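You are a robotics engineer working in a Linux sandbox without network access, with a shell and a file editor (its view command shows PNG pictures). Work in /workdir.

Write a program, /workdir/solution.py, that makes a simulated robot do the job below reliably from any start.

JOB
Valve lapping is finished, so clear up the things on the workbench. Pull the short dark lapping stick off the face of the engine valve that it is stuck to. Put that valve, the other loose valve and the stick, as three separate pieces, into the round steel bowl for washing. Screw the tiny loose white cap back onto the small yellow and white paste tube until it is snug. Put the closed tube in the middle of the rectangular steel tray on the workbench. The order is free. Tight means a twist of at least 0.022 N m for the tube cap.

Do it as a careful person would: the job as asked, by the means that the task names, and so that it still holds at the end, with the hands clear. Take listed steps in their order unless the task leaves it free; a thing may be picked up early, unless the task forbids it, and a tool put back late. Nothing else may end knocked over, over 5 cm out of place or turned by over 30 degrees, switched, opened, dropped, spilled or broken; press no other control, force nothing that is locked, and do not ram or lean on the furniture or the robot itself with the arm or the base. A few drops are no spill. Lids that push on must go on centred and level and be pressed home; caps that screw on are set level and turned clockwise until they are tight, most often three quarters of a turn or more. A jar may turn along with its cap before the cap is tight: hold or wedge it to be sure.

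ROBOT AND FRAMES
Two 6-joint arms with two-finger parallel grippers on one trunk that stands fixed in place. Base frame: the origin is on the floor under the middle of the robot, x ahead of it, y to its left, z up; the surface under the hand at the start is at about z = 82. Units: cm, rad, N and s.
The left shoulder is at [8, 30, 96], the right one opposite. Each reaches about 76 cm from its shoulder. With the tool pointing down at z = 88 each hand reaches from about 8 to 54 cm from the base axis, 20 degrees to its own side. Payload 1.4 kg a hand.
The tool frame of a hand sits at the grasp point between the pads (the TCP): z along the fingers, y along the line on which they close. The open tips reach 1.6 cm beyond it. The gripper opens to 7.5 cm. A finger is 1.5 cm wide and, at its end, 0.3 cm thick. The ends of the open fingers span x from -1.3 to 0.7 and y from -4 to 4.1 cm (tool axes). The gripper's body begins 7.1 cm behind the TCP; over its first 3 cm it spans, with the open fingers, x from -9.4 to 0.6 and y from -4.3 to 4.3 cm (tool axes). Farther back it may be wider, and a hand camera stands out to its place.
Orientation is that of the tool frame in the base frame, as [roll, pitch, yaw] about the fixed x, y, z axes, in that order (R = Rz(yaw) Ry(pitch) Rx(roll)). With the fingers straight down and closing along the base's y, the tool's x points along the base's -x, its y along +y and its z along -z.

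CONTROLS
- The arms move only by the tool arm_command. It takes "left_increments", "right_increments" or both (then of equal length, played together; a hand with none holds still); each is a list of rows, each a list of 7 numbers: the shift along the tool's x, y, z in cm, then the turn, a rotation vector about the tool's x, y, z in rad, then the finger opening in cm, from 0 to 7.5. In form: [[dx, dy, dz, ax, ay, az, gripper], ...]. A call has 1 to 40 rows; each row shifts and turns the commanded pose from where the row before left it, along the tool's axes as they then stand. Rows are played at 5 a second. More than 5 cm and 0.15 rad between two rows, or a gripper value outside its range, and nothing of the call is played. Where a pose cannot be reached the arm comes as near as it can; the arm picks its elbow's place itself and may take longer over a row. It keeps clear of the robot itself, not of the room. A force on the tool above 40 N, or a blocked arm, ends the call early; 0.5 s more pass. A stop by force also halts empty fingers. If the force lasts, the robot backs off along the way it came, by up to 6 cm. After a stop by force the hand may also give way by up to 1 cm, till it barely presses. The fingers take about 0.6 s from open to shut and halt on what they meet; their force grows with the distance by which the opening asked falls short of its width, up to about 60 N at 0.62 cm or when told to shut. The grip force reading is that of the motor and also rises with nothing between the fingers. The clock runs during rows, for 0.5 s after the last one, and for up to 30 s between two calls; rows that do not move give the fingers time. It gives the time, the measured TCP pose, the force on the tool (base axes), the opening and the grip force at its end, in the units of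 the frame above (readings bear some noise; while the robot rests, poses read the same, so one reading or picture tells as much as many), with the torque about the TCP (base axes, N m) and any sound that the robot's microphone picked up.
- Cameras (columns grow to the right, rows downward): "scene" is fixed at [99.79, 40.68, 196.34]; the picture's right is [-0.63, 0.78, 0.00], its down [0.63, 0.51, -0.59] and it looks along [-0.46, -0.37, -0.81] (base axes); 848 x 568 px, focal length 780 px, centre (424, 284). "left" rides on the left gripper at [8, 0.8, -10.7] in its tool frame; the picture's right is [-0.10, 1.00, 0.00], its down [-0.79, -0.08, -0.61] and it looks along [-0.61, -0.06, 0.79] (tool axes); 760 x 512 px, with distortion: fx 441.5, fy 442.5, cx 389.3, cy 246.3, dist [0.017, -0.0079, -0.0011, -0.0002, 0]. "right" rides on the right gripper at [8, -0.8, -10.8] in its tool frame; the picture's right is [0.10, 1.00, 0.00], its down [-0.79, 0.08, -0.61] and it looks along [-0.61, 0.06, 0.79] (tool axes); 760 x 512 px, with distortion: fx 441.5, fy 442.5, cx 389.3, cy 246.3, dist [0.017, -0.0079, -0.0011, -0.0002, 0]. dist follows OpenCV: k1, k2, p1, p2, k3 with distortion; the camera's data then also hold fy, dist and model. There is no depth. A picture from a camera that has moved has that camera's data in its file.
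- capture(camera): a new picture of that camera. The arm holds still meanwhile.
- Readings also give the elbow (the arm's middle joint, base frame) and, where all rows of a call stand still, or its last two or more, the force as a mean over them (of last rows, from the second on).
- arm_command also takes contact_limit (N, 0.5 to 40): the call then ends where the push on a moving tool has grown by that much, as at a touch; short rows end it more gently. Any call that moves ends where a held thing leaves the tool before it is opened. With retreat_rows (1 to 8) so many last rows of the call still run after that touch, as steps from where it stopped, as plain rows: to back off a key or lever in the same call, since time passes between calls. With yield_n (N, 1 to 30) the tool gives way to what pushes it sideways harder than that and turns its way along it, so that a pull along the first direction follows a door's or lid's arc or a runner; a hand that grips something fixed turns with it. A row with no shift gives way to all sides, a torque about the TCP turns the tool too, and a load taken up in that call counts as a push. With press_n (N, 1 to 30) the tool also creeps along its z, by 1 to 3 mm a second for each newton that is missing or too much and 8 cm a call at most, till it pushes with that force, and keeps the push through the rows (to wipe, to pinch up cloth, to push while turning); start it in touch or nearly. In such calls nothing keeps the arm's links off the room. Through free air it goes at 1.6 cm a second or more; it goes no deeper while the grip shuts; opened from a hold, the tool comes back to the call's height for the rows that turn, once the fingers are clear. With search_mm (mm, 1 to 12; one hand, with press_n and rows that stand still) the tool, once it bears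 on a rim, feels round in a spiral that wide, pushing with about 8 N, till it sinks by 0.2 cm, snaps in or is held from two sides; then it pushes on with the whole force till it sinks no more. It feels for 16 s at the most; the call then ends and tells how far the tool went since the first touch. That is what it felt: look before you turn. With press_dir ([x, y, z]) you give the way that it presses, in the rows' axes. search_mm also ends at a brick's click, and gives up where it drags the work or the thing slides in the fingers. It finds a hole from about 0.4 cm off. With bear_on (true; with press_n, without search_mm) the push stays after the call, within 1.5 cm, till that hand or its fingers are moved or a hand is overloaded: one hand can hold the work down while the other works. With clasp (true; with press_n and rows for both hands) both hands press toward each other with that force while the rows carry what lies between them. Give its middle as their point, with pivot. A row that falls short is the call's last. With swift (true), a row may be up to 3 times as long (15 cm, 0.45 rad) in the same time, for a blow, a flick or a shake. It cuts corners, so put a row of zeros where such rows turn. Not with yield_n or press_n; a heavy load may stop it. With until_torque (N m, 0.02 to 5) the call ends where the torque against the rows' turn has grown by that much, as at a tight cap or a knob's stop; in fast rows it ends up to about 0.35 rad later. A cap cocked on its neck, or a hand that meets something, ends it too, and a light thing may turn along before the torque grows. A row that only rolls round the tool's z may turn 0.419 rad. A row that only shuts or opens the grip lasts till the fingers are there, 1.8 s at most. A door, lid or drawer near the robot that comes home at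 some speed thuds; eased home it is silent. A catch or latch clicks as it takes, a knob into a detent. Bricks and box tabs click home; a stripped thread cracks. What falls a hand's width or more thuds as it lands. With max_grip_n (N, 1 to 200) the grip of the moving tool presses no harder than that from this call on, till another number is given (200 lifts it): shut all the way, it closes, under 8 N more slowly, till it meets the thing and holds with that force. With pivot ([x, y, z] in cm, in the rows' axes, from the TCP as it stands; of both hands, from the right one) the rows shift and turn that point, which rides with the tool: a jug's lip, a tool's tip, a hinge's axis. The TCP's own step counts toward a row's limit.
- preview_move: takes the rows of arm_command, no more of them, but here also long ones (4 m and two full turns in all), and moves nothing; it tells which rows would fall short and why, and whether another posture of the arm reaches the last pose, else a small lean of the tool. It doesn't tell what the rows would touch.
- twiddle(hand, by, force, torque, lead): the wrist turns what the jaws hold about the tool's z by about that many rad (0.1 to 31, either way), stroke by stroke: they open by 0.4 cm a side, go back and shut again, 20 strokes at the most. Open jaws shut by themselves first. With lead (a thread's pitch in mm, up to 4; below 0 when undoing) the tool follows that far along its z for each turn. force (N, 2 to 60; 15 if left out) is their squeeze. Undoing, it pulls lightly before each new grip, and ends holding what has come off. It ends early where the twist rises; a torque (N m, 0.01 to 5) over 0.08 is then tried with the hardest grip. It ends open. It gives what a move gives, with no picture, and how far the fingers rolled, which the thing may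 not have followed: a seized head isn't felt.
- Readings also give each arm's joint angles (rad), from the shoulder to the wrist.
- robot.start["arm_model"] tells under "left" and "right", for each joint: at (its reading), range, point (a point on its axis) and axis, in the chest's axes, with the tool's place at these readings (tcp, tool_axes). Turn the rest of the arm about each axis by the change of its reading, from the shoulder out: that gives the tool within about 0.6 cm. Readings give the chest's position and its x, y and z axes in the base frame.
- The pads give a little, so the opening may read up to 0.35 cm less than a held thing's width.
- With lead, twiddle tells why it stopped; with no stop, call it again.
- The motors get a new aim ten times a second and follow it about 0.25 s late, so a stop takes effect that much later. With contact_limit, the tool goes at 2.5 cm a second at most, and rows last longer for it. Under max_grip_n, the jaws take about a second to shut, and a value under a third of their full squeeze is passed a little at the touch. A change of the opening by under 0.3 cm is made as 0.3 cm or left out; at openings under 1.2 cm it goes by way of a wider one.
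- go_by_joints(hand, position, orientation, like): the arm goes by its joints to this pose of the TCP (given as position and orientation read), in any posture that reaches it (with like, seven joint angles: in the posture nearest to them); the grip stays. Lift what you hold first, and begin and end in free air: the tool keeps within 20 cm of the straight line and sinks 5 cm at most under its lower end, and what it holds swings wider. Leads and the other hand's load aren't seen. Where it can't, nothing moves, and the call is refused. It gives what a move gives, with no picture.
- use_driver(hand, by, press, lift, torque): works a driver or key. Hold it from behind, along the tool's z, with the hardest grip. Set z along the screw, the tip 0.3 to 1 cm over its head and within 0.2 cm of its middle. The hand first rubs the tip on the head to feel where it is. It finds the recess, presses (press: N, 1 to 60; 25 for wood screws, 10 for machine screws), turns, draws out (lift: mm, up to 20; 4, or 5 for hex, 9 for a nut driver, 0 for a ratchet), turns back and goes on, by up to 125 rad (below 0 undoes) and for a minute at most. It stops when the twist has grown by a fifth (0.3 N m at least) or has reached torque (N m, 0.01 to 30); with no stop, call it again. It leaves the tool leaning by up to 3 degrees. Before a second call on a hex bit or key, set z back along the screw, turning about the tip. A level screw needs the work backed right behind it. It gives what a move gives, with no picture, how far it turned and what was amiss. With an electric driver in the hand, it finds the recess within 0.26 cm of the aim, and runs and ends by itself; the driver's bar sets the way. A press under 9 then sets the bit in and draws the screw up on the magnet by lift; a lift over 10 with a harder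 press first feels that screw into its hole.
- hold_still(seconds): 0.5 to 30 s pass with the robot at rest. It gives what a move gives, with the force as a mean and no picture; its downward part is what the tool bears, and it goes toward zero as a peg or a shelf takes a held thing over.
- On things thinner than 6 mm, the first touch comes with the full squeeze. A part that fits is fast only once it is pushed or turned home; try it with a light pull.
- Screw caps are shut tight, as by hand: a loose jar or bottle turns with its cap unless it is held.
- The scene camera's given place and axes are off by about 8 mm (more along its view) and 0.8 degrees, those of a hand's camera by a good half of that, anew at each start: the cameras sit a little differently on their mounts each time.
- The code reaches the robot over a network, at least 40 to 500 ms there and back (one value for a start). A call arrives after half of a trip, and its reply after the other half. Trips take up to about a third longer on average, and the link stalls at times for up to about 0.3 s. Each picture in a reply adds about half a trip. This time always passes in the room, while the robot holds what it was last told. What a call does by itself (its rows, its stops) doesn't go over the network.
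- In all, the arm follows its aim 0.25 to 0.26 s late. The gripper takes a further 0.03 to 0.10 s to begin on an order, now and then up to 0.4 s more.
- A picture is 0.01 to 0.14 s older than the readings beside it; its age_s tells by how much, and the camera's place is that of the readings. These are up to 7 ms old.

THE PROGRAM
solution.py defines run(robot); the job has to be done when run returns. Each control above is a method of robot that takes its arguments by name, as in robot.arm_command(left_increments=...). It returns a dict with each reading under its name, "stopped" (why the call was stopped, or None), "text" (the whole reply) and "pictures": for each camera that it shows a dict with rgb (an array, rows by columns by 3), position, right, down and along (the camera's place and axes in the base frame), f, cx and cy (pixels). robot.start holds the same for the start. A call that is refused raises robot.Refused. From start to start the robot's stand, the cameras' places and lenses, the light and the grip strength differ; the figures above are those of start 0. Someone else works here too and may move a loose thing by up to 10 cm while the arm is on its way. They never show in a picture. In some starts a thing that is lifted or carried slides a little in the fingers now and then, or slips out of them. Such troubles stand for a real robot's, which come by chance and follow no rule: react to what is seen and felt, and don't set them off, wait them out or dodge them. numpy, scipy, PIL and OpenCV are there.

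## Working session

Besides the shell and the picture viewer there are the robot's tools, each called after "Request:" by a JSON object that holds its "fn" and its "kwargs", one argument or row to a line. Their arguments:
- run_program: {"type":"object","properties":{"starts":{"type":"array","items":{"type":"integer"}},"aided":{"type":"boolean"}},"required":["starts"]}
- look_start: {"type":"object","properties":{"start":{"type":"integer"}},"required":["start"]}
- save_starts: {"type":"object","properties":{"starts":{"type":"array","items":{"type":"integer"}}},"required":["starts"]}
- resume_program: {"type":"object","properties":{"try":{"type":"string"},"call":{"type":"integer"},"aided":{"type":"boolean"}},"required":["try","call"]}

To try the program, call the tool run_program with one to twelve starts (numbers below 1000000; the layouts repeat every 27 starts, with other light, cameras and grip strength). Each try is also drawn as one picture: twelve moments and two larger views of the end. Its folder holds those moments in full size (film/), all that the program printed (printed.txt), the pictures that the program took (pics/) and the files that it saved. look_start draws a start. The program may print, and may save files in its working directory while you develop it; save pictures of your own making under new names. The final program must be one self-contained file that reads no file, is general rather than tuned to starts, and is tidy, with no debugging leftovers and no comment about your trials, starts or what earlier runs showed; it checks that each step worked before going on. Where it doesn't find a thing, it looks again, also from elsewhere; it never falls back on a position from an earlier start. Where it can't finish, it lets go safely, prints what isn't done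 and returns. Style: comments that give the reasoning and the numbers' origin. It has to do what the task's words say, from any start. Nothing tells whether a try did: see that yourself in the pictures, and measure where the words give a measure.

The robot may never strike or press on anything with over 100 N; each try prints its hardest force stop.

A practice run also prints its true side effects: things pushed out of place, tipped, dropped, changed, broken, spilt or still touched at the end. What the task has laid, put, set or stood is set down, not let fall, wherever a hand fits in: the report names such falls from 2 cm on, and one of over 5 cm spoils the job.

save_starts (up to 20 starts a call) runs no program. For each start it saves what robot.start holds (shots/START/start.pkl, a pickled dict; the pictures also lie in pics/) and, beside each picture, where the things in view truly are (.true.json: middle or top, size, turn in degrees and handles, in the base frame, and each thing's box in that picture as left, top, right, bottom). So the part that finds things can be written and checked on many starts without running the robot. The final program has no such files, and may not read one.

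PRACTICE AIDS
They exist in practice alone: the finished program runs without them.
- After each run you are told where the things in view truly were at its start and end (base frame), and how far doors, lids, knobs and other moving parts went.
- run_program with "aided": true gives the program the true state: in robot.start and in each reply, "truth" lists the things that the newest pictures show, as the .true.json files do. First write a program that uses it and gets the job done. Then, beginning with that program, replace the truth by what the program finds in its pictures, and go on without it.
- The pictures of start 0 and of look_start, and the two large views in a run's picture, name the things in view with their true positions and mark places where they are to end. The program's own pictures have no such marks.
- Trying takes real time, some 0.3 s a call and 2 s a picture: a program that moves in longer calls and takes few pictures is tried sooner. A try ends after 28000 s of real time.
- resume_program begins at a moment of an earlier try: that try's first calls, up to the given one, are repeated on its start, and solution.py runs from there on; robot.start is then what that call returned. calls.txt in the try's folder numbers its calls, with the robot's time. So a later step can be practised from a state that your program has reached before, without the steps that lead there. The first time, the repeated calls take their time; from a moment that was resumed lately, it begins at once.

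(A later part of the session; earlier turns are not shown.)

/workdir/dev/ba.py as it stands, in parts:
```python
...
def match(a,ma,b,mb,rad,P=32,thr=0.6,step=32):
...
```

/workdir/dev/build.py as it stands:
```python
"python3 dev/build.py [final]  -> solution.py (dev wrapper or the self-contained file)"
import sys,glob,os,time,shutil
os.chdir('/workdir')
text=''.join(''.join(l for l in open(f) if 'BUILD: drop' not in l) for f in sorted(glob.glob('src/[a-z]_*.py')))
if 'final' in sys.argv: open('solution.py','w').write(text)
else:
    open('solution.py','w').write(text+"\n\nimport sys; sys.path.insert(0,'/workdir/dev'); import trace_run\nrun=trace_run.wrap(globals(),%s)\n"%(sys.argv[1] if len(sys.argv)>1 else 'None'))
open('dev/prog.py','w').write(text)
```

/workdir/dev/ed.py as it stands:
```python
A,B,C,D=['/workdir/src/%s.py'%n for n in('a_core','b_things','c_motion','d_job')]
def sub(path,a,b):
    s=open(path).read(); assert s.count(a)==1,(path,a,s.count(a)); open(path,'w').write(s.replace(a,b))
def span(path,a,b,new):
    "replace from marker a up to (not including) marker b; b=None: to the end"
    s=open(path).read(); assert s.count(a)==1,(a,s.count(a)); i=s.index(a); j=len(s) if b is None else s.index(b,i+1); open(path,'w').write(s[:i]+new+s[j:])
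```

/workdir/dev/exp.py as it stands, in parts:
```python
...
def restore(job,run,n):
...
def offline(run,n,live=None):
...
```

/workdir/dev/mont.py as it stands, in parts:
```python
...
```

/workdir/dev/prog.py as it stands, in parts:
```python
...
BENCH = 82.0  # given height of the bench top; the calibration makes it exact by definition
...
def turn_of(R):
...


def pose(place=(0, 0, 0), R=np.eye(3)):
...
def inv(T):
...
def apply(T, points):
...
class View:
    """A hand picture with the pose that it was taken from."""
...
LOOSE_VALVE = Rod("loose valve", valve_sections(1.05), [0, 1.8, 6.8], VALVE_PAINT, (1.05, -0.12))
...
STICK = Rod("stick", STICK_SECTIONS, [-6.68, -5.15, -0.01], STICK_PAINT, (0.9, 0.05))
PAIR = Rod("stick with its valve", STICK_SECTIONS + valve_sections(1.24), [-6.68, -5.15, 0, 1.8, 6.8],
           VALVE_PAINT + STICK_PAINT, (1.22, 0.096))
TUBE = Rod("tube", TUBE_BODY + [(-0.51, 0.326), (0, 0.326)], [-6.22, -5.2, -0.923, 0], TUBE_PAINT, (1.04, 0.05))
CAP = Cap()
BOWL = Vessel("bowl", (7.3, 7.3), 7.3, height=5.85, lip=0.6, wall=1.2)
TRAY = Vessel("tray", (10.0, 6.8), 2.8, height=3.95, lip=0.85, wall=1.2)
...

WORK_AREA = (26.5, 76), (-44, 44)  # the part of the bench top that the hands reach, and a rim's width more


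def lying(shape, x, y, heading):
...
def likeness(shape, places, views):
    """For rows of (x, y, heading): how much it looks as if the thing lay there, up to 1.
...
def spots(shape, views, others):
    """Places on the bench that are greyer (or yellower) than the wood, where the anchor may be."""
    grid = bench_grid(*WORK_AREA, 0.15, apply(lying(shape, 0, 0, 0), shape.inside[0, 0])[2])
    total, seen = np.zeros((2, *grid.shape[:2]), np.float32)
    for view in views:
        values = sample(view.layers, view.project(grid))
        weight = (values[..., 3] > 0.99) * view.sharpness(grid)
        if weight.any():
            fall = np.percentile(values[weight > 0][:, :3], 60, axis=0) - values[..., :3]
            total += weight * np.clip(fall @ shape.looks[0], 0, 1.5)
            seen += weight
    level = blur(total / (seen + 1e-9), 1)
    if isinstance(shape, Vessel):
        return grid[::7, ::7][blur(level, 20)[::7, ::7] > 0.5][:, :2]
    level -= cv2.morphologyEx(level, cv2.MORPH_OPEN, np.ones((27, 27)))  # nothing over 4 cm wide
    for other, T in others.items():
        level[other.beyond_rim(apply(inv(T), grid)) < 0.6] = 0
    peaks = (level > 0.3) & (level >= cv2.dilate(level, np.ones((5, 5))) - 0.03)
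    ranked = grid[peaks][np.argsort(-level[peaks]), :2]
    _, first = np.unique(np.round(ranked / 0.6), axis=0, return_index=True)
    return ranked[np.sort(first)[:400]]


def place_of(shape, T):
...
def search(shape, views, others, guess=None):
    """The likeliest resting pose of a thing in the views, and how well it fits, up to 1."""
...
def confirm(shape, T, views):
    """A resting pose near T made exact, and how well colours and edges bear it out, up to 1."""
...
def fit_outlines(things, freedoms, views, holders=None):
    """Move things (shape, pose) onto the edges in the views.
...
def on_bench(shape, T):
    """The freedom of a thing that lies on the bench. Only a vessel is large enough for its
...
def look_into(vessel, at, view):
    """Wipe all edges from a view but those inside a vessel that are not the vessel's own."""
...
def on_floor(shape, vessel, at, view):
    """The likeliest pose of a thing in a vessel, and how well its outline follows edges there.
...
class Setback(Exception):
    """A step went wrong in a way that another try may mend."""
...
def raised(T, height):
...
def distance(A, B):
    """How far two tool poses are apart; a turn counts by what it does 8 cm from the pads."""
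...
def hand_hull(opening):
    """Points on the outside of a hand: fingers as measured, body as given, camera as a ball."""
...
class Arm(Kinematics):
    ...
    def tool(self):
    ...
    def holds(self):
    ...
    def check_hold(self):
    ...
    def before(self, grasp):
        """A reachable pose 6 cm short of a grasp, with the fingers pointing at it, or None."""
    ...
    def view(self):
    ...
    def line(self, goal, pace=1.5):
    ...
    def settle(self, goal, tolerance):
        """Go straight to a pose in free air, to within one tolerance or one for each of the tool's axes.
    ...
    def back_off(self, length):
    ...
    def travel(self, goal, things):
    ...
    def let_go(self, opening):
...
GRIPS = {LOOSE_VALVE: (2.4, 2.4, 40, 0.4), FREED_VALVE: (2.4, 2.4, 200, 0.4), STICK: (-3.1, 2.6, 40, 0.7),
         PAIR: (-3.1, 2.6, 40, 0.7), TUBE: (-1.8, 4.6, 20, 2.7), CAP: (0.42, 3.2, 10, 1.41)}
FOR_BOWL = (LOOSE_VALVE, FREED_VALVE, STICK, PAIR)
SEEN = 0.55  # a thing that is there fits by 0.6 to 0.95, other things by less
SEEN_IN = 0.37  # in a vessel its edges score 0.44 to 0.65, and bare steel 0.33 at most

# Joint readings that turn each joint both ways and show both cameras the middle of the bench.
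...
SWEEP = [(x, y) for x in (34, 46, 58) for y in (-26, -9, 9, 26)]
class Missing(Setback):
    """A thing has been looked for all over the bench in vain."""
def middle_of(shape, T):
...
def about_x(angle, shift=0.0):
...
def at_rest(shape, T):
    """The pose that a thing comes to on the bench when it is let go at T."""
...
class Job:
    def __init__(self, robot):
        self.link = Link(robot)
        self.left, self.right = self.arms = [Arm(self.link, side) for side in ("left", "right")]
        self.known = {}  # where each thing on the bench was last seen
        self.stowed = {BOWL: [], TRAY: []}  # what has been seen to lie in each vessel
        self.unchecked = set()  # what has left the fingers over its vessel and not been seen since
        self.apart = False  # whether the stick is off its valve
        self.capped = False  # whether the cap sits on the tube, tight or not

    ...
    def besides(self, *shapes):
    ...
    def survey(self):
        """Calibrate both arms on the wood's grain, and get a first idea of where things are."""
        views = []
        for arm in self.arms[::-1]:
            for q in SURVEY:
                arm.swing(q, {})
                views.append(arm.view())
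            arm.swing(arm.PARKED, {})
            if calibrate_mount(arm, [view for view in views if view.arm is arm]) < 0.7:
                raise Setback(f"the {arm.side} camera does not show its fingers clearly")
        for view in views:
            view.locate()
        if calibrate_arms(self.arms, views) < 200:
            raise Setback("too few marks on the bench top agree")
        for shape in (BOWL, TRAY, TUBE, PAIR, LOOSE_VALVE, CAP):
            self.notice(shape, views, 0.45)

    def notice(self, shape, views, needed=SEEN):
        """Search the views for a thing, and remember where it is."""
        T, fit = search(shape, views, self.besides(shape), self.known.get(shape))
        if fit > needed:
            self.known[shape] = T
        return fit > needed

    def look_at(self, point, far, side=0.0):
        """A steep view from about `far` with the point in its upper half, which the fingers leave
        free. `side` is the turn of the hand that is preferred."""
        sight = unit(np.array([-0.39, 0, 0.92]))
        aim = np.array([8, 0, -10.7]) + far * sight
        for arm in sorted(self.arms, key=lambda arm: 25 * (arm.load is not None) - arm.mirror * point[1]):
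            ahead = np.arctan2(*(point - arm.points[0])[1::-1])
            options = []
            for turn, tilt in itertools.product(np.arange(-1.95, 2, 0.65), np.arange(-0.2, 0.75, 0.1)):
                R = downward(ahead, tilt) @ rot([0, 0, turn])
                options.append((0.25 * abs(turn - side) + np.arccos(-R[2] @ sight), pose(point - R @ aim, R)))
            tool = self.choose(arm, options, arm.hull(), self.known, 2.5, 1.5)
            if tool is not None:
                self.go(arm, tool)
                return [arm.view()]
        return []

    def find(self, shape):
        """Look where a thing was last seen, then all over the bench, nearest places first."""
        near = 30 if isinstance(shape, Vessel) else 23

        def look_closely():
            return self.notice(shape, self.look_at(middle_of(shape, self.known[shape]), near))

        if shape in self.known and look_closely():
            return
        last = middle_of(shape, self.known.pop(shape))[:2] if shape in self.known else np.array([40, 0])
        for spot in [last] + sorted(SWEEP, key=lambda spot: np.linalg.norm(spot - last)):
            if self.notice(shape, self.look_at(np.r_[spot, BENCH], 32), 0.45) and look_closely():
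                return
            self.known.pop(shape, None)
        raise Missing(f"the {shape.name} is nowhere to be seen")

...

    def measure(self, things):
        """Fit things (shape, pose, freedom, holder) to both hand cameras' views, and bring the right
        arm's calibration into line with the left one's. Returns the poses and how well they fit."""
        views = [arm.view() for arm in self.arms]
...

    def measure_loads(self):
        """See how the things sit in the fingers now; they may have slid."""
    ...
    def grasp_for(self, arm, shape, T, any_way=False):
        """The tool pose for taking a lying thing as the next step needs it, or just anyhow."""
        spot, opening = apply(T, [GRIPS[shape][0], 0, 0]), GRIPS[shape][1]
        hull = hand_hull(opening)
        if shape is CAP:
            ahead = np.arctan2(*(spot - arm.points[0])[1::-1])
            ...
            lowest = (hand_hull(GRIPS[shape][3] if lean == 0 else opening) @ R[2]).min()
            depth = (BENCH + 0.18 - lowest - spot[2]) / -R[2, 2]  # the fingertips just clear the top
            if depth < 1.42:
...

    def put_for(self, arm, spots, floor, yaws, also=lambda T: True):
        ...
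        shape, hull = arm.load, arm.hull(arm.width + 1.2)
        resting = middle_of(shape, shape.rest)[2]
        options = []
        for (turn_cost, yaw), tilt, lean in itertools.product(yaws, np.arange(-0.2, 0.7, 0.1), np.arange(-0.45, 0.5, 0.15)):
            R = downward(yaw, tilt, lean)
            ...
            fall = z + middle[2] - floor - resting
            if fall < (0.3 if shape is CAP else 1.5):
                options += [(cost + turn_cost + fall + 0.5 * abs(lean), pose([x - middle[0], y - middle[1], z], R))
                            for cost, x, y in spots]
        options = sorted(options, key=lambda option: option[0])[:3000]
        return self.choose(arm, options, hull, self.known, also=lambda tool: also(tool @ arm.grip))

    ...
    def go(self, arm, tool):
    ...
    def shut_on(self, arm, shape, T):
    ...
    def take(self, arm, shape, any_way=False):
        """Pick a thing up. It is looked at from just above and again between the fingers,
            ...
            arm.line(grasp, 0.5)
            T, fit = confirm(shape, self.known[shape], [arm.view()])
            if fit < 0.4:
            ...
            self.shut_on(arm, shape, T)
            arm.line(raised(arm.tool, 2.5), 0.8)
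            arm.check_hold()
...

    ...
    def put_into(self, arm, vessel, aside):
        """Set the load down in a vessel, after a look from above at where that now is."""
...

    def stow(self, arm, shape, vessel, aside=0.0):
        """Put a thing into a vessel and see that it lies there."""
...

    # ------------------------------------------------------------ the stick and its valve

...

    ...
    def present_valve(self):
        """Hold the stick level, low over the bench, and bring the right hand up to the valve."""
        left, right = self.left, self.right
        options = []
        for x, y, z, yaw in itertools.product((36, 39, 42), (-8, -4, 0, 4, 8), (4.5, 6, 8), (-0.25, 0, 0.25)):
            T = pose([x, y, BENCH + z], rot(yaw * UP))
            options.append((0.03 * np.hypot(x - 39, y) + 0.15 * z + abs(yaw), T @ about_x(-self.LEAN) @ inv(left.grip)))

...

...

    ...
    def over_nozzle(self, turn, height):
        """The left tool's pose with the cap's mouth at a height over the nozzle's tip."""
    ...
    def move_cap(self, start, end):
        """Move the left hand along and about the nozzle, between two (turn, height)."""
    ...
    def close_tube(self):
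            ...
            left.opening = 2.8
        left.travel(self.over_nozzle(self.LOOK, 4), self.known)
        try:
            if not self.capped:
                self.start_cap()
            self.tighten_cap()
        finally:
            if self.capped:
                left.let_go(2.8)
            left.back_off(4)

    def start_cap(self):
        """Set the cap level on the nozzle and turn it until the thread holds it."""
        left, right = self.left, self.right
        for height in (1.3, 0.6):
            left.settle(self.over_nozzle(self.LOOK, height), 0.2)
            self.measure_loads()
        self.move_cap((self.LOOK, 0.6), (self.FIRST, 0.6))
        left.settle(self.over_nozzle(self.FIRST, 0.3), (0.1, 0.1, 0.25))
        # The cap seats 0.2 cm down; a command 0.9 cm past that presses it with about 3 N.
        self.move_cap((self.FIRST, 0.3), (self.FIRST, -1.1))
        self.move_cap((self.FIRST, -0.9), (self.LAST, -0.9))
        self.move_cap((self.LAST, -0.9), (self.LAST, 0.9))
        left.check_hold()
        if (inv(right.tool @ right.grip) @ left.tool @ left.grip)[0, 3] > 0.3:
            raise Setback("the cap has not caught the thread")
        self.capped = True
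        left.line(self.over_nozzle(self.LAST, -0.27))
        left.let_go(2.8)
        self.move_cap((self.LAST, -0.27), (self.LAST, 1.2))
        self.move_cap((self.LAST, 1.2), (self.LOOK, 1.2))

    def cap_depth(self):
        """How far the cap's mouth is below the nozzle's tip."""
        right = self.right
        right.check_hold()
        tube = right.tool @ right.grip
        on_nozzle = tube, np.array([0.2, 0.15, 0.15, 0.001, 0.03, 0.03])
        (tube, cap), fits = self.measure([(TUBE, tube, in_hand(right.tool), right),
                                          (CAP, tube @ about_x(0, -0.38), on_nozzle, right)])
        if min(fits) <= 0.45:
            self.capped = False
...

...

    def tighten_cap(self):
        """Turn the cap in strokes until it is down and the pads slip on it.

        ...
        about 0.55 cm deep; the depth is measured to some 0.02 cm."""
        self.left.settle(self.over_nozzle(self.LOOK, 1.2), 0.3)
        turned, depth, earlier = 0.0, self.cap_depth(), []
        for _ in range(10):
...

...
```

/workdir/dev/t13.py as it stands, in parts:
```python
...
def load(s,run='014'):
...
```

View /workdir/dev/o.png

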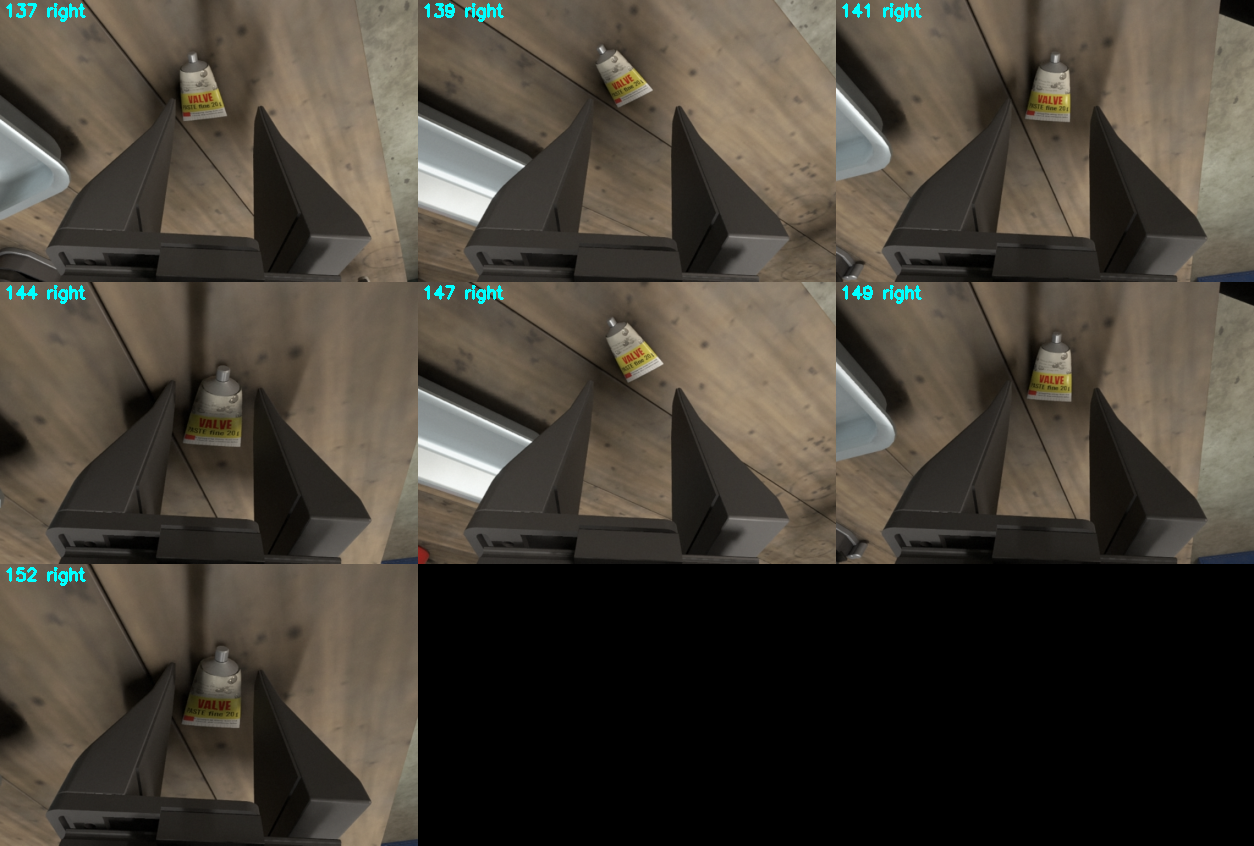

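```bash
cd /workdir
cat > dev/t50.py <<'E'
"scores of the look between the fingers, for all takes"
import sys,re,glob; sys.path.insert(0,'/workdir/dev')
from held import *
import pickle
for run in sys.argv[1:]:
    st,c=pickle.load(open(f'/workdir/runs/{run}/rec.pkl','rb')); S=pickle.load(open(f'/workdir/runs/{run}/states.pkl','rb'))
    job=None; out=[]
    for i,(n,k,r) in enumerate(c):
        if n!='capture' or c[i-1][0]=='capture' or c[i+1][0]=='capture': continue
        side=k['camera']
        if c[i-1][2][side+'_position'][2]>85 or c[i-1][2][side+'_width']<2 or i<25: continue
        if job is None: job,rec=offline(run,i)
        restore(job,run,i); job.link.reply=c[i-1][2]; arm=job.left if side=='left' else job.right
        if arm.load is not None: continue
        v=View(r['pictures'][side],arm,arm.q,arm.width)
        sh=min((s for s in job.known if s in GRIPS),key=lambda s:np.linalg.norm(apply(job.known[s],[GRIPS[s][0],0,0])-arm.tool[:3,3]))
        T=job.known[sh]; (T2,),(e,),_=fit_outlines([(sh,T)],[on_bench(sh,T)],[v]); l=likeness(sh,place_of(sh,T2)[None],[v])[0]
        out.append('%s l%.2f e%.2f d%.2f'%(sh.name[:7],l,e,distance(T,T2)))
    print(run,' | '.join(out),flush=True)
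E
python3 dev/t50.py $(cd runs; ls -d 029_* 024_* 028_start{17,19,20,21,24,25,26,27,28})
```

```text
024_start1 loose v l0.77 e0.76 d0.25 | freed v l0.22 e0.99 d0.28 | cap l0.75 e0.71 d0.73 | tube l0.29 e0.63 d0.08
024_start12 loose v l0.35 e0.92 d0.08 | stick w l0.62 e0.56 d0.09 | freed v l0.44 e0.88 d0.19 | cap l0.94 e0.60 d0.41 | tube l0.67 e0.63 d0.10
024_start13 loose v l0.36 e0.93 d0.12 | stick w l0.64 e0.67 d0.19 | freed v l0.50 e0.98 d0.21 | cap l0.93 e0.84 d0.40 | tube l0.55 e0.66 d0.10 | tube l0.43 e0.66 d0.14
024_start14 loose v l0.28 e0.92 d0.13 | stick w l0.60 e0.53 d0.20 | freed v l0.55 e0.80 d0.17 | cap l0.92 e0.49 d0.23 | tube l0.17 e0.74 d0.22 | tube l0.57 e0.70 d0.11 | tube l0.31 e0.69 d0.11 | tube l0.31 e0.59 d0.14
024_start15 loose v l0.76 e0.70 d0.20 | stick w l0.63 e0.63 d0.23 | freed v l0.26 e0.95 d0.31 | cap l0.93 e0.67 d0.25 | tube l0.16 e0.66 d0.15
024_start16 loose v l0.31 e0.86 d0.15 | stick w l0.63 e0.61 d0.08 | freed v l0.51 e0.68 d0.09 | cap l0.94 e0.66 d0.33 | tube l0.15 e0.65 d0.16 | tube l0.47 e0.70 d0.19
028_start17 loose v l0.32 e0.97 d0.17 | stick w l0.61 e0.57 d0.08 | freed v l0.54 e0.83 d0.15 | cap l0.94 e0.68 d0.22 | tube l0.27 e0.70 d0.17
028_start19 loose v l0.32 e0.93 d0.08 | stick w l0.64 e0.63 d0.11 | freed v l0.49 e0.93 d0.14 | cap l0.84 e0.83 d0.34 | tube l0.39 e0.66 d0.08
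028_start20 loose v l0.75 e0.60 d0.21 | stick w l0.64 e0.52 d0.19 | freed v l0.40 e0.71 d0.13 | cap l0.85 e0.53 d0.08 | tube l0.40 e0.68 d0.26
028_start21 loose v l0.29 e0.91 d0.20 | stick w l0.61 e0.62 d0.10 | freed v l0.51 e0.86 d0.19 | cap l0.76 e0.61 d0.54 | tube l0.15 e0.71 d0.07
028_start24 loose v l0.37 e0.91 d0.13 | stick w l0.63 e0.58 d0.09 | freed v l0.31 e0.91 d0.18 | cap l0.92 e0.62 d0.12 | tube l0.27 e0.69 d0.05 | tube l0.50 e0.78 d0.07
028_start25 loose v l0.57 e0.93 d0.12 | stick w l0.68 e0.63 d0.15 | freed v l0.52 e0.98 d0.24 | cap l0.91 e0.77 d0.44 | tube l0.42 e0.70 d0.15
028_start26 loose v l0.39 e0.93 d0.12 | stick w l0.64 e0.57 d0.09 | freed v l0.45 e0.90 d0.15 | cap l0.94 e0.58 d0.11 | tube l0.39 e0.61 d0.08
028_start27 loose v l0.74 e0.78 d0.10 | stick w l0.58 e0.63 d0.13 | freed v l0.43 e0.87 d0.20 | cap l0.93 e0.63 d0.28 | tube l0.50 e0.60 d0.22 | tube l0.31 e0.64 d0.14
028_start28 loose v l0.77 e0.77 d0.15 | freed v l0.39 e0.95 d0.29 | cap l0.70 e0.71 d0.56 | tube l0.59 e0.59 d0.11 | tube l0.31 e0.56 d0.22
029_start18 loose v l0.33 e0.97 d0.13 | stick w l0.68 e0.58 d0.16 | freed v l0.34 e0.98 d0.23 | cap l0.93 e0.84 d0.19 | tube l0.48 e0.69 d0.10 | tube l0.43 e0.64 d0.11
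029_start22 loose v l0.33 e0.93 d0.14 | stick w l0.60 e0.62 d0.14 | freed v l0.49 e0.97 d0.25 | cap l0.94 e0.77 d0.15 | tube l0.63 e0.63 d0.11
029_start23 loose v l0.29 e0.90 d0.05 | stick w l0.60 e0.59 d0.13 | freed v l0.35 e0.99 d0.21 | cap l0.93 e0.72 d0.24 | tube l0.40 e0.66 d0.09
029_start27 loose v l0.74 e0.75 d0.10 | stick w l0.61 e0.61 d0.26 | freed v l0.46 e0.83 d0.16 | cap l0.93 e0.67 d0.27 | tube l0.55 e0.63 d0.10
029_start29 loose v l0.31 e0.92 d0.15 | stick w l0.65 e0.63 d0.10 | freed v l0.51 e0.94 d0.22 | cap l0.93 e0.68 d0.37 | tube l0.47 e0.62 d0.12
029_start30 loose v l0.36 e0.87 d0.09 | stick w l0.62 e0.57 d0.19 | freed v l0.53 e0.94 d0.18 | cap l0.92 e0.81 d0.71 | tube l0.40 e0.72 d0.20
029_start31 loose v l0.29 e0.91 d0.10 | stick w l0.64 e0.64 d0.17 | stick w l0.57 e0.64 d0.19 | freed v l0.53 e0.74 d0.20 | cap l0.93 e0.70 d0.33 | tube l0.29 e0.60 d0.08 | tube l0.15 e0.61 d0.08 | tube l0.47 e0.66 d0.19
029_start32 loose v l0.74 e0.79 d0.18 | stick w l0.63 e0.65 d0.14 | freed v l0.57 e0.80 d0.14 | cap l0.93 e0.59 d0.48 | tube l0.47 e0.56 d0.06
```

```bash
cd /workdir; cat > dev/t51.py <<'E'
"best false sightings of each shape during the sweep of 029_start18 (valves and stick are in the bowl)"
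import sys; sys.path.insert(0,'/workdir/dev')
from held import *
run='029_start18'; job,rec=offline(run,144); c=rec.old
for i in range(144,250):
    n,k,r=c[i]
    if n!='capture': continue
    restore(job,run,i); job.link.reply=[x for a,b,x in c[:i] if a!='capture'][-1]; arm=job.left if k['camera']=='left' else job.right
    v=View(r['pictures'][arm.side],arm,arm.q,arm.width); out=[]
    for sh in (LOOSE_VALVE,STICK,PAIR,TUBE,CAP):
        T,f=search(sh,[v],job.besides(sh))
        if f>.42: out.append('%s %s %.2f'%(sh.name,place_of(sh,T).round(0),f))
    print(i+1,arm.side,' | '.join(out),flush=True)
E
python3 dev/t51.py
```

```text
145 left 
147 left cap [ 35. -37.   0.] 0.48
149 left cap [ 36. -36.   0.] 0.69
152 right loose valve [ 46. -38.  -2.] 0.50 | stick [ 46. -36.  -2.] 0.64 | tube [ 45. -37.   2.] 0.46 | cap [ 41. -37.   0.] 0.55
165 right 
167 right cap [ 38. -34.   0.] 0.51
169 right loose valve [78.  2.  3.] 0.66 | stick with its valve [74.  0. -3.] 0.54 | cap [ 38. -35.   0.] 0.50
171 right cap [ 38. -35.   0.] 0.54
173 right tube [ 39. -10.   3.] 0.83 | cap [75. 16.  0.] 0.48
176 left loose valve [58. 17. -2.] 0.44 | stick [73.  8.  1.] 0.50 | stick with its valve [66. 21.  0.] 0.44 | cap [73. 13.  0.] 0.60
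178 left stick [75. 12. -1.] 0.49 | cap [73. 13.  0.] 0.51
180 left loose valve [77.  3. -1.] 0.43 | cap [76. 12.  0.] 0.53
182 left cap [74. 14.  0.] 0.46
184 left cap [75. 12.  0.] 0.68
186 left cap [73. 13.  0.] 0.47
188 left cap [73. 13.  0.] 0.53
190 left cap [76. 12.  0.] 0.53
192 left stick with its valve [76.  6. -2.] 0.44 | cap [73. 13.  0.] 0.44
194 left cap [75. 12.  0.] 0.58
196 left cap [73. 13.  0.] 0.43
198 left cap [73. 14.  0.] 0.58
200 left loose valve [76.  9. -1.] 0.45 | cap [73. 13.  0.] 0.52
202 left cap [76. 11.  0.] 0.45
204 left stick [74. 11. -1.] 0.43 | cap [74. 14.  0.] 0.43
206 left stick [ 73. -40.   2.] 0.48 | cap [75. 12.  0.] 0.64
208 left cap [73. 13.  0.] 0.46
210 left loose valve [78.  2. -1.] 0.47 | stick with its valve [74.  2. -2.] 0.43
213 right loose valve [77.  2.  3.] 0.62 | stick [78.  2.  0.] 0.53 | stick with its valve [75.  1. -3.] 0.42
216 left tube [ 39. -10.   3.] 0.84 | cap [ 35. -11.   0.] 0.72
219 right tube [ 39. -10.   3.] 0.53 | cap [ 35. -10.   0.] 0.53
222 left 
225 right tube [ 39. -10.   3.] 0.74 | cap [75. 15.  0.] 0.52
228 left loose valve [58. 17. -2.] 0.45 | stick [73.  8.  1.] 0.47 | cap [73. 13.  0.] 0.49
230 left stick [ 38. -44.   1.] 0.49 | cap [ 35. -11.   0.] 0.75
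233 right tube [ 39. -11.   3.] 0.52 | cap [ 35. -10.   0.] 0.54
236 left loose valve [40. -9.  1.] 0.49 | stick with its valve [39. -8.  2.] 0.46
239 right loose valve [77.  2.  3.] 0.65 | stick with its valve [74.  1. -3.] 0.57
241 right tube [ 39. -10.   3.] 0.61 | cap [ 35. -10.   0.] 0.55
243 right cap [ 35. -10.   0.] 0.54
245 right stick [ 71. -37.  -1.] 0.47 | tube [ 39. -11.   3.] 0.83 | cap [72.  7.  0.] 0.44
247 right stick [ 38. -44.   2.] 0.43 | tube [ 39. -10.   3.] 0.81 | cap [ 35. -10.   0.] 0.63
249 right tube [ 39. -11.   3.] 0.55 | cap [ 35. -10.   0.] 0.53
```

```bash
cd /workdir; cat > dev/t52.py <<'E'
import glob,re,collections,numpy as np
D=collections.defaultdict(list)
for f in sorted(glob.glob('/workdir/runs/02[489]_*/log.txt')):
    L=open(f).read().splitlines()
    for i,l in enumerate(L):
        m=re.match(r'\s*(\d+)\s+\d+s\s+search (.*?) (\[.*?\]|None) (-?[\d.]+)',l)
        if not m: continue
        if '029_start18' in f and 140<int(m[1])<250: continue
        kind='survey' if int(m[1])<=27 else 'look' if 'look_at' in L[i-1] else 'hover'
        D[m[2],kind].append(float(m[4]))
for k in sorted(D): print(k,len(D[k]),np.sort(D[k])[:9],np.median(D[k]))
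E
python3 dev/t52.py
```

```text
('bowl', 'hover') 71 [0.27 0.31 0.75 0.76 0.77 0.77 0.79 0.8  0.81] 0.86
('bowl', 'look') 71 [0.82 0.82 0.83 0.83 0.84 0.84 0.84 0.85 0.85] 0.88
('bowl', 'survey') 23 [0.81 0.85 0.86 0.89 0.9  0.9  0.92 0.93 0.95] 0.96
('cap', 'hover') 23 [0.75 0.76 0.78 0.79 0.83 0.83 0.84 0.85 0.85] 0.87
('cap', 'survey') 23 [0.83 0.86 0.9  0.9  0.91 0.91 0.91 0.91 0.91] 0.93
('freed valve', 'hover') 27 [0.77 0.78 0.81 0.81 0.83 0.86 0.87 0.87 0.87] 0.88
('loose valve', 'hover') 23 [0.82 0.83 0.84 0.84 0.84 0.85 0.86 0.86 0.87] 0.87
('loose valve', 'survey') 23 [0.77 0.78 0.79 0.8  0.81 0.81 0.81 0.81 0.82] 0.82
('stick with its valve', 'hover') 25 [0.64 0.79 0.79 0.8  0.8  0.81 0.81 0.81 0.81] 0.82
('stick with its valve', 'survey') 23 [0.6  0.61 0.63 0.63 0.63 0.64 0.65 0.66 0.66] 0.68
('tray', 'hover') 27 [0.75 0.76 0.77 0.78 0.78 0.79 0.8  0.8  0.81] 0.83
('tray', 'look') 23 [0.81 0.82 0.83 0.83 0.83 0.84 0.85 0.85 0.85] 0.86
('tray', 'survey') 23 [0.85 0.86 0.88 0.9  0.9  0.9  0.9  0.91 0.91] 0.92
('tube', 'hover') 40 [0.18 0.48 0.55 0.58 0.59 0.61 0.63 0.69 0.72] 0.775
('tube', 'look') 10 [0.19 0.39 0.5  0.62 0.76 0.79 0.79 0.8  0.82] 0.775
('tube', 'survey') 23 [0.81 0.82 0.82 0.84 0.84 0.85 0.85 0.85 0.85] 0.86
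```

```bash
cd /workdir; cp -r src dev/src_029; python3 --version; grep -l "not caught" runs/*/log.txt; for f in runs/02[489]_*/log.txt; do grep "cap in right" $f | sed -E 's/.*cap on tube \[ *(-?[0-9.]+).*/\1/' | tr '\n' ' ' | sed 's/-0//g'; echo; done | grep . | paste - - ; cat dev/t48.py; sed -n 80,120p dev/trace_run.py
```

```text
Python 3.13.15
runs/019_start3/log.txt
.29 .38 .47 .56 .58 	.29 .36 .47 .55 .57 
.31 .41 .49 .59 .59 .54 .55 	.27 .32 .44 .54 .51 .53 
.3 .37 .46 .55 .54 	.27 .37 .46 .52 .56 .56 
.24 .37 .43 .54 .54 .55 	.33 .42 .49 .57 .57 .57 
.24 .33 .42 .48 .51 .49 	.3 .38 .47 .56 .54 .54 
.34 .4 .47 .56 .55 .55 	.25 .35 .47 .58 .58 .59 
.32 .42 .53 .6 .58 .6 	.28 .4 .49 .59 .59 .58 
.24 .31 .44 .53 .57 .58 	.27 .36 .44 .52 .59 .6 .59 
.33 .41 .5 .58 .59 .58 	.3 .4 .48 .57 .56 .57 
.32 .41 .5 .58 .59 .6 	.28 .36 .45 .55 .55 .54 
.34 .4 .49 .56 .59 .57 	.29 .39 .49 .57 .57 .58 
.25 .35 .45 .53 .55 .55 	
import sys; sys.path.insert(0,'/workdir/dev')
from held import *
run=sys.argv[1]; s,calls=pickle.load(open(f'runs/{run}/rec.pkl','rb')); ims=[];lab=[]
for n,(c,k,r) in enumerate(calls,1):
    if c=='capture' and k['camera']!='scene' and any(a<=n<=b for a,b in eval(sys.argv[2])):
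        t=[t for t in r['truth'] if t['name']=='tube cap']
        if not t: continue
        job,V=state(run,n-1); v=V[0]; T,f=search(CAP,[v],job.besides(CAP),job.known.get(CAP))
        x,y=v.project(apply(T,CAP.middle)).astype(int); x0,y0=np.clip(x-40,0,680),np.clip(y-40,0,432)
        ims.append(zoom(v.rgb,x0,y0,x0+80,y0+80,3,1.0,0,[])); lab.append('%d t%d %.2f'%(n,t[0]['tilt'],f))
mont(ims,'dev/o.png',8,1,lab)
    J.seen_in=si2
    def ms(r,job,things,*a,**k):
        o=[]
        for (sh,_,_,arm),T,f in zip(things,*r):
            g=inv(arm.tool)@T; o.append('%s in %s %s x%s fit %.2f'%(sh.name,arm.side,g[:3,3],g[:3,0].round(3),f))
        if len(things)==2:
            k=int(things[0][0].name=='cap'); D=inv(r[0][k])@r[0][1-k]; o.append('cap on tube %s tilt %.1f'%(D[:3,3].round(3),np.degrees(np.arccos(min(1,D[0,0])))))
        return ' | '.join(o)+' e %s'%job.right.offset
    after(J,'measure',ms)
def wrap(G,replay):
    inner=G['run']
    def run(robot):
        rec=Rec(robot,*(replay or ())); out=open('log.txt','w'); instrument(G,rec,out)
        try: inner(rec)
        except Exception: print(traceback.format_exc().splitlines()[-1]); print(traceback.format_exc(),file=out)
        finally: pickle.dump((rec.start,rec.calls),open('rec.pkl','wb')); rec.keep(); pickle.dump(rec.states,open('states.pkl','wb')); out.close()
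    return run
if __name__=='__main__':
    import prog
    rec=Rec(None,sys.argv[1],10**6); instrument(vars(prog),rec,sys.stdout)
    try: prog.run(rec)
    finally: rec.keep(); os.path.exists(sys.argv[1]+'/states.pkl') or pickle.dump(rec.states,open(sys.argv[1]+'/states.pkl','wb'))
```

```bash
cd /workdir; cat > dev/e30.py <<'E'
import sys; sys.path.insert(0,'/workdir/dev')
from ed import *
sub(D,'''SEEN = 0.55  # a thing that is there fits by 0.6 to 0.95, other things by less
SEEN_IN = 0.37  # in a vessel its edges score 0.44 to 0.65, and bare steel 0.33 at most
''','''GLIMPSED = 0.45  # from afar a thing fits by 0.55 or more
SEEN_IN = 0.37  # in a vessel its edges score 0.44 to 0.65, and bare steel 0.33 at most
''')
span(D,'''        for shape in (BOWL, TRAY, TUBE, PAIR, LOOSE_VALVE, CAP):''','''    def look_at(''','''        for shape in (BOWL, TRAY, TUBE, PAIR, LOOSE_VALVE, CAP):
            T, fit = search(shape, views, self.known)
            if fit > GLIMPSED:
                self.known[shape] = T

    def notice(self, shape, views, guess=None):
        """Search near views for a thing, and remember where it is.

        A thing fits by 0.75 or more, in shade or half hidden by 0.58; parts of other things fit
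        by up to 0.69. So the farther it is from its last place, the better it has to fit."""
        last = self.known.get(shape)
        T, fit = search(shape, views, self.besides(shape), last if guess is None else guess)
        way = np.inf if T is None or last is None else np.linalg.norm(middle_of(shape, T) - middle_of(shape, last))
        seen = fit > np.interp(way, (10, 25), (0.55, 0.71))
        if seen:
            self.known[shape] = T
        return seen

''')
span(D,'''        near = 30 if isinstance(shape, Vessel) else 23''','''    def measure(self''','''        def look_closely(T):
            return self.notice(shape, self.look_at(middle_of(shape, T), 30 if isinstance(shape, Vessel) else 23), T)

        if shape in self.known and look_closely(self.known[shape]):
            return
        last = middle_of(shape, self.known[shape])[:2] if shape in self.known else np.array([40, 0])
        for spot in [last] + sorted(SWEEP, key=lambda spot: np.linalg.norm(spot - last)):
            T, fit = search(shape, self.look_at(np.r_[spot, BENCH], 32), self.besides(shape))
            if fit > GLIMPSED and look_closely(T):
                return
        self.known.pop(shape, None)
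        raise Missing(f"the {shape.name} is nowhere to be seen")

    def seen_in(self, vessel, shape):
        """The pose of a thing that is meant to be in a vessel, beside those put in before."""
        for side in (-2, 2, 0):  # a hand turned aside brings its camera farthest over the near wall
            views = self.look_at(self.known[vessel][:3, 3], 28, side)
            if not self.notice(vessel, views):
                self.find(vessel)
                continue
            look_into(vessel, self.known[vessel], views[0])
            # The two valves pass for each other; the stick goes first since it is the plainest.
            pieces = sorted(self.stowed[vessel] + [shape], key=lambda piece: piece is not STICK)
            found = {piece: on_floor(piece, vessel, self.known[vessel], views[0]) for piece in pieces}
            if all(fit > SEEN_IN for _, fit in found.values()):
                return found[shape][0]
        self.unchecked.discard(shape)
        raise Setback(f"the {shape.name} is not seen in the {vessel.name}")

''')
sub(D,'''        hull = hand_hull(opening)
        if shape is CAP:''','''        hull, floor = hand_hull(opening), T[2, 3] - shape.rest[2, 3]
        if shape is CAP:''')
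sub(D,'''(BENCH + 0.18 - lowest - spot[2]) / -R[2, 2]  # the fingertips just clear the top''','''(floor + 0.18 - lowest - spot[2]) / -R[2, 2]  # the fingertips just clear what it lies on''')
span(D,'''            if fall < (0.3 if shape is CAP else 1.5):''','''        options = sorted(options''','''            own = turn_cost + 0.5 * abs(lean) + fall + 20 * max(fall - harmless, 0)
            options += [(own + cost, pose([x - middle[0], y - middle[1], z], R)) for cost, x, y in spots]
''')
sub(D,'''        resting = middle_of(shape, shape.rest)[2]
''','''        resting = middle_of(shape, shape.rest)[2]
        harmless = 0.3 if shape is CAP else 1.5  # how far its middle may sink once it is let go
''')
span(D,'''            T, fit = confirm(shape, self.known[shape], [arm.view()])''','''            arm.line(raised(arm.tool, 2.5), 0.8)''','''            T = self.known[shape]  # the fingers' shade spoils the colours here, so only edges count
            (T,), (fit,), _ = fit_outlines([(shape, T)], [on_bench(shape, T)], [arm.view()])
            if fit < 0.35:
                arm.line(raised(arm.tool, 4))
                sure = False
                continue
            self.shut_on(arm, shape, at_rest(shape, T))
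''')
span(D,'''    def stow(self''','''    # ------------------------------------------------------------ the stick''','''    def take_from(self, vessel, arm, shape):
        """Pick a thing up from a vessel's floor, if the fingers get at it there."""
        T = self.seen_in(vessel, shape)
        grasp = self.grasp_for(arm, shape, T, any_way=True)
        if grasp is not None:
            arm.opening = GRIPS[shape][1]
            self.go(arm, raised(grasp, vessel.height + 2.5))
            arm.settle(raised(grasp, 2.4), 0.25)
            arm.line(grasp, 0.5)
            self.shut_on(arm, shape, T)
            self.unchecked.discard(shape)
            arm.line(raised(arm.tool, 2.5), 0.8)

    def stow(self, arm, shape, vessel, aside=0.0):
        """Put a thing into a vessel and see that it lies there. One that has slipped in
        or lies amiss is set down anew."""
        if shape in self.unchecked:
            self.take_from(vessel, arm, shape)
        else:
            self.take(arm, shape, any_way=shape is TUBE)
        if arm.load is shape:
            self.put_into(arm, vessel, aside)
        T = self.seen_in(vessel, shape)
        off = np.linalg.norm((middle_of(shape, T) - self.known[vessel][:3, 3])[:2])
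        if vessel is TRAY and off > 1.5:
            raise Setback(f"the {shape.name} lies {off:.1f} cm from the middle of the {vessel.name}")
        self.unchecked.discard(shape)
        self.stowed[vessel].append(shape)

''')
sub(D,"# what has left the fingers over its vessel and not been seen since","# what has left the fingers over its vessel and not been seen to lie well")
span(D,'''        left.travel(self.over_nozzle(self.LOOK, 4), self.known)''','''    def cap_depth(''','''        left.travel(self.over_nozzle(self.LOOK, 4), self.known)
        try:
            if not self.capped:
                self.bring_cap()
                self.catch_thread(0.3)
            elif (depth := self.cap_depth()) < 0.38:  # then it may only be resting on the nozzle
                self.grip_cap(depth)
                self.catch_thread(-depth)
            self.tighten_cap()
        finally:
            if self.capped:
                left.let_go(2.8)
            left.back_off(4)

    def bring_cap(self):
        """Bring the cap level over the nozzle, guided by both cameras."""
        for height in (1.3, 0.6):
            self.left.settle(self.over_nozzle(self.LOOK, height), 0.2)
            self.measure_loads()
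        self.move_cap((self.LOOK, 0.6), (self.FIRST, 0.6))
        self.left.settle(self.over_nozzle(self.FIRST, 0.3), (0.1, 0.1, 0.25))

    def grip_cap(self, depth):
        left, right = self.left, self.right
        self.move_cap((self.LOOK, 1.2), (self.FIRST, 1.2))
        left.settle(self.over_nozzle(self.FIRST, -depth), (0.15, 0.12, 0.2))
        self.shut_on(left, CAP, right.tool @ right.grip @ about_x(self.FIRST, -depth))
        left.grip = self.CAP_GRIP

    def leave_cap(self, turn, depth):
        self.left.let_go(2.8)
        self.move_cap((turn, -depth), (self.LAST, 1.2))
        self.move_cap((self.LAST, 1.2), (self.LOOK, 1.2))

    def catch_thread(self, height):
        """Press the cap on, give it a first stroke, and pull lightly to feel that the thread holds it."""
        left, right = self.left, self.right
        self.capped = True  # should it leave the fingers now, it stays on the nozzle
        # The cap seats 0.2 cm down; a command 0.9 cm past that presses it with about 3 N.
        self.move_cap((self.FIRST, height), (self.FIRST, -1.1))
        self.move_cap((self.FIRST, -0.9), (self.LAST, -0.9))
        self.move_cap((self.LAST, -0.9), (self.LAST, 0.9))
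        left.check_hold()
        if (inv(right.tool @ right.grip) @ left.tool @ left.grip)[0, 3] > 0.3:
            self.capped = False
            raise Setback("the cap has not caught the thread")
        left.line(self.over_nozzle(self.LAST, -0.27))
        self.leave_cap(self.LAST, 0.27)

''')
sub(D,'''        right = self.right
        right.check_hold()
        tube =''','''        right = self.right
        self.left.settle(self.over_nozzle(self.LOOK, 1.2), 0.3)
        right.check_hold()
        tube =''')
span(D,'''        left, right = self.left, self.right
        self.move_cap((self.LOOK, 1.2), (self.FIRST, 1.2))
        left.settle(self.over_nozzle(self.FIRST, -depth), (0.15, 0.12, 0.2))
        self.shut_on(left, CAP, right.tool @ right.grip @ about_x(self.FIRST, -depth))
        left.grip, first''','''    def tighten_cap(''','''        self.grip_cap(depth)
        first = self.left.tool
        try:
            self.move_cap((self.FIRST, -depth - 0.1), (self.LAST, -depth - 0.3))
        except Setback:
            if self.left.holds():  # otherwise the pads have just slid off the cap, which its thread holds
                raise
        turned = np.linalg.norm(turn_of(self.left.tool @ inv(first)))
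        self.leave_cap(self.FIRST - turned, depth)
        return turned

''')
sub(D,'''        self.left.settle(self.over_nozzle(self.LOOK, 1.2), 0.3)
        turned, depth''','''        turned, depth''')
sub(B,'''WORK_AREA = (26.5, 76), (-44, 44)  # the part of the bench top that the hands reach, and a rim's width more
''','''WORK_AREA = (26.5, 76), (-44, 44)  # the part of the bench top that the hands reach, and a rim's width more
SHOULDER, SPAN = np.array([8, 30]), 60  # a hand takes nothing that lies farther from its shoulder
''')
sub(B,'''    for other, T in others.items():
        level[other''','''    level[np.linalg.norm(np.abs(grid[..., :2]) - SHOULDER, axis=-1) > SPAN] = 0
    for other, T in others.items():
        level[other''')
E
python3 dev/e30.py && python3 dev/build.py
cat > dev/t53.py <<'E'
"edge share of the look between the fingers when the thing is not there"
import sys; sys.path.insert(0,'/workdir/dev')
from held import *
res={}
for run in sys.argv[1:]:
    st,c=pickle.load(open(f'/workdir/runs/{run}/rec.pkl','rb')); job=None
    for i,(n,k,r) in enumerate(c):
        if n!='capture' or c[i-1][0]=='capture' or c[i+1][0]=='capture': continue
        side=k['camera']
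        if c[i-1][2][side+'_position'][2]>85 or c[i-1][2][side+'_width']<2 or i<25: continue
        if job is None: job,rec=offline(run,i)
        restore(job,run,i); job.link.reply=c[i-1][2]; arm=job.left if side=='left' else job.right
        if arm.load is not None: continue
        v=View(r['pictures'][side],arm,arm.q,arm.width)
        sh=min((s for s in job.known if s in GRIPS),key=lambda s:np.linalg.norm(apply(job.known[s],[GRIPS[s][0],0,0])-arm.tool[:3,3]))
        for d in (-4.5,4.5):
            T=pose(arm.tool[:3,1]*[d,d,0]+arm.tool[:3,0]*[3,3,0])@job.known[sh]; (T2,),(e,),_=fit_outlines([(sh,T)],[on_bench(sh,T)],[v]); res.setdefault(sh.name,[]).append(e)
for k,v in res.items(): print(k,np.sort(v))
E
python3 dev/t53.py $(cd runs; ls -d 029_*)
```

```text
loose valve [0.09 0.15 0.18 0.18 0.2  0.2  0.2  0.2  0.23 0.23 0.26 0.27 0.27 0.3  0.47 0.5 ]
stick with its valve [0.02 0.02 0.03 0.03 0.03 0.04 0.05 0.06 0.06 0.07 0.07 0.07 0.07 0.08 0.08 0.1  0.1  0.1 ]
freed valve [0.   0.01 0.02 0.02 0.03 0.04 0.06 0.07 0.07 0.07 0.07 0.09 0.09 0.1  0.13 0.15]
cap [0.   0.   0.   0.   0.   0.   0.03 0.04 0.05 0.05 0.05 0.07 0.07 0.07 0.1  0.23]
tube [0.03 0.09 0.12 0.12 0.13 0.14 0.17 0.17 0.17 0.19 0.23 0.26 0.26 0.27 0.28 0.28 0.32 0.32 0.32 0.34 0.35 0.36]
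```

```bash
cd /workdir; sed -i 's/if fit < 0.35:/if fit < 0.42:  # 0.49 or more where it lies, 0.36 at most on bare wood/' src/d_job.py; python3 dev/build.py; grep -E "search|drop|tilt" runs/027_start15/log.txt | cut -c1-120 | head -60; python3 dev/t48.py 027_start15 "[(109,400)]"
```

```text
120   285s    search cap [46.13 -9.45  0.  ] 0.90 [0]
140   324s    search cap [38.19  4.44  0.  ] 0.93 [0]
158   353s    search cap [38.36  4.06  0.  ] 0.88 [0]
176   385s    search cap [34.29 10.68  0.  ] 0.90 [0]
194   415s    search cap [39.58  2.44  0.  ] 0.88 [0]
213   450s    search cap [43.75 -4.22  0.  ] 0.73 [0]
233   487s    search cap [37.93  4.9   0.  ] 0.94 [0]
252   521s    search cap [ 45.38 -34.51   0.  ] 0.67 [0]
```

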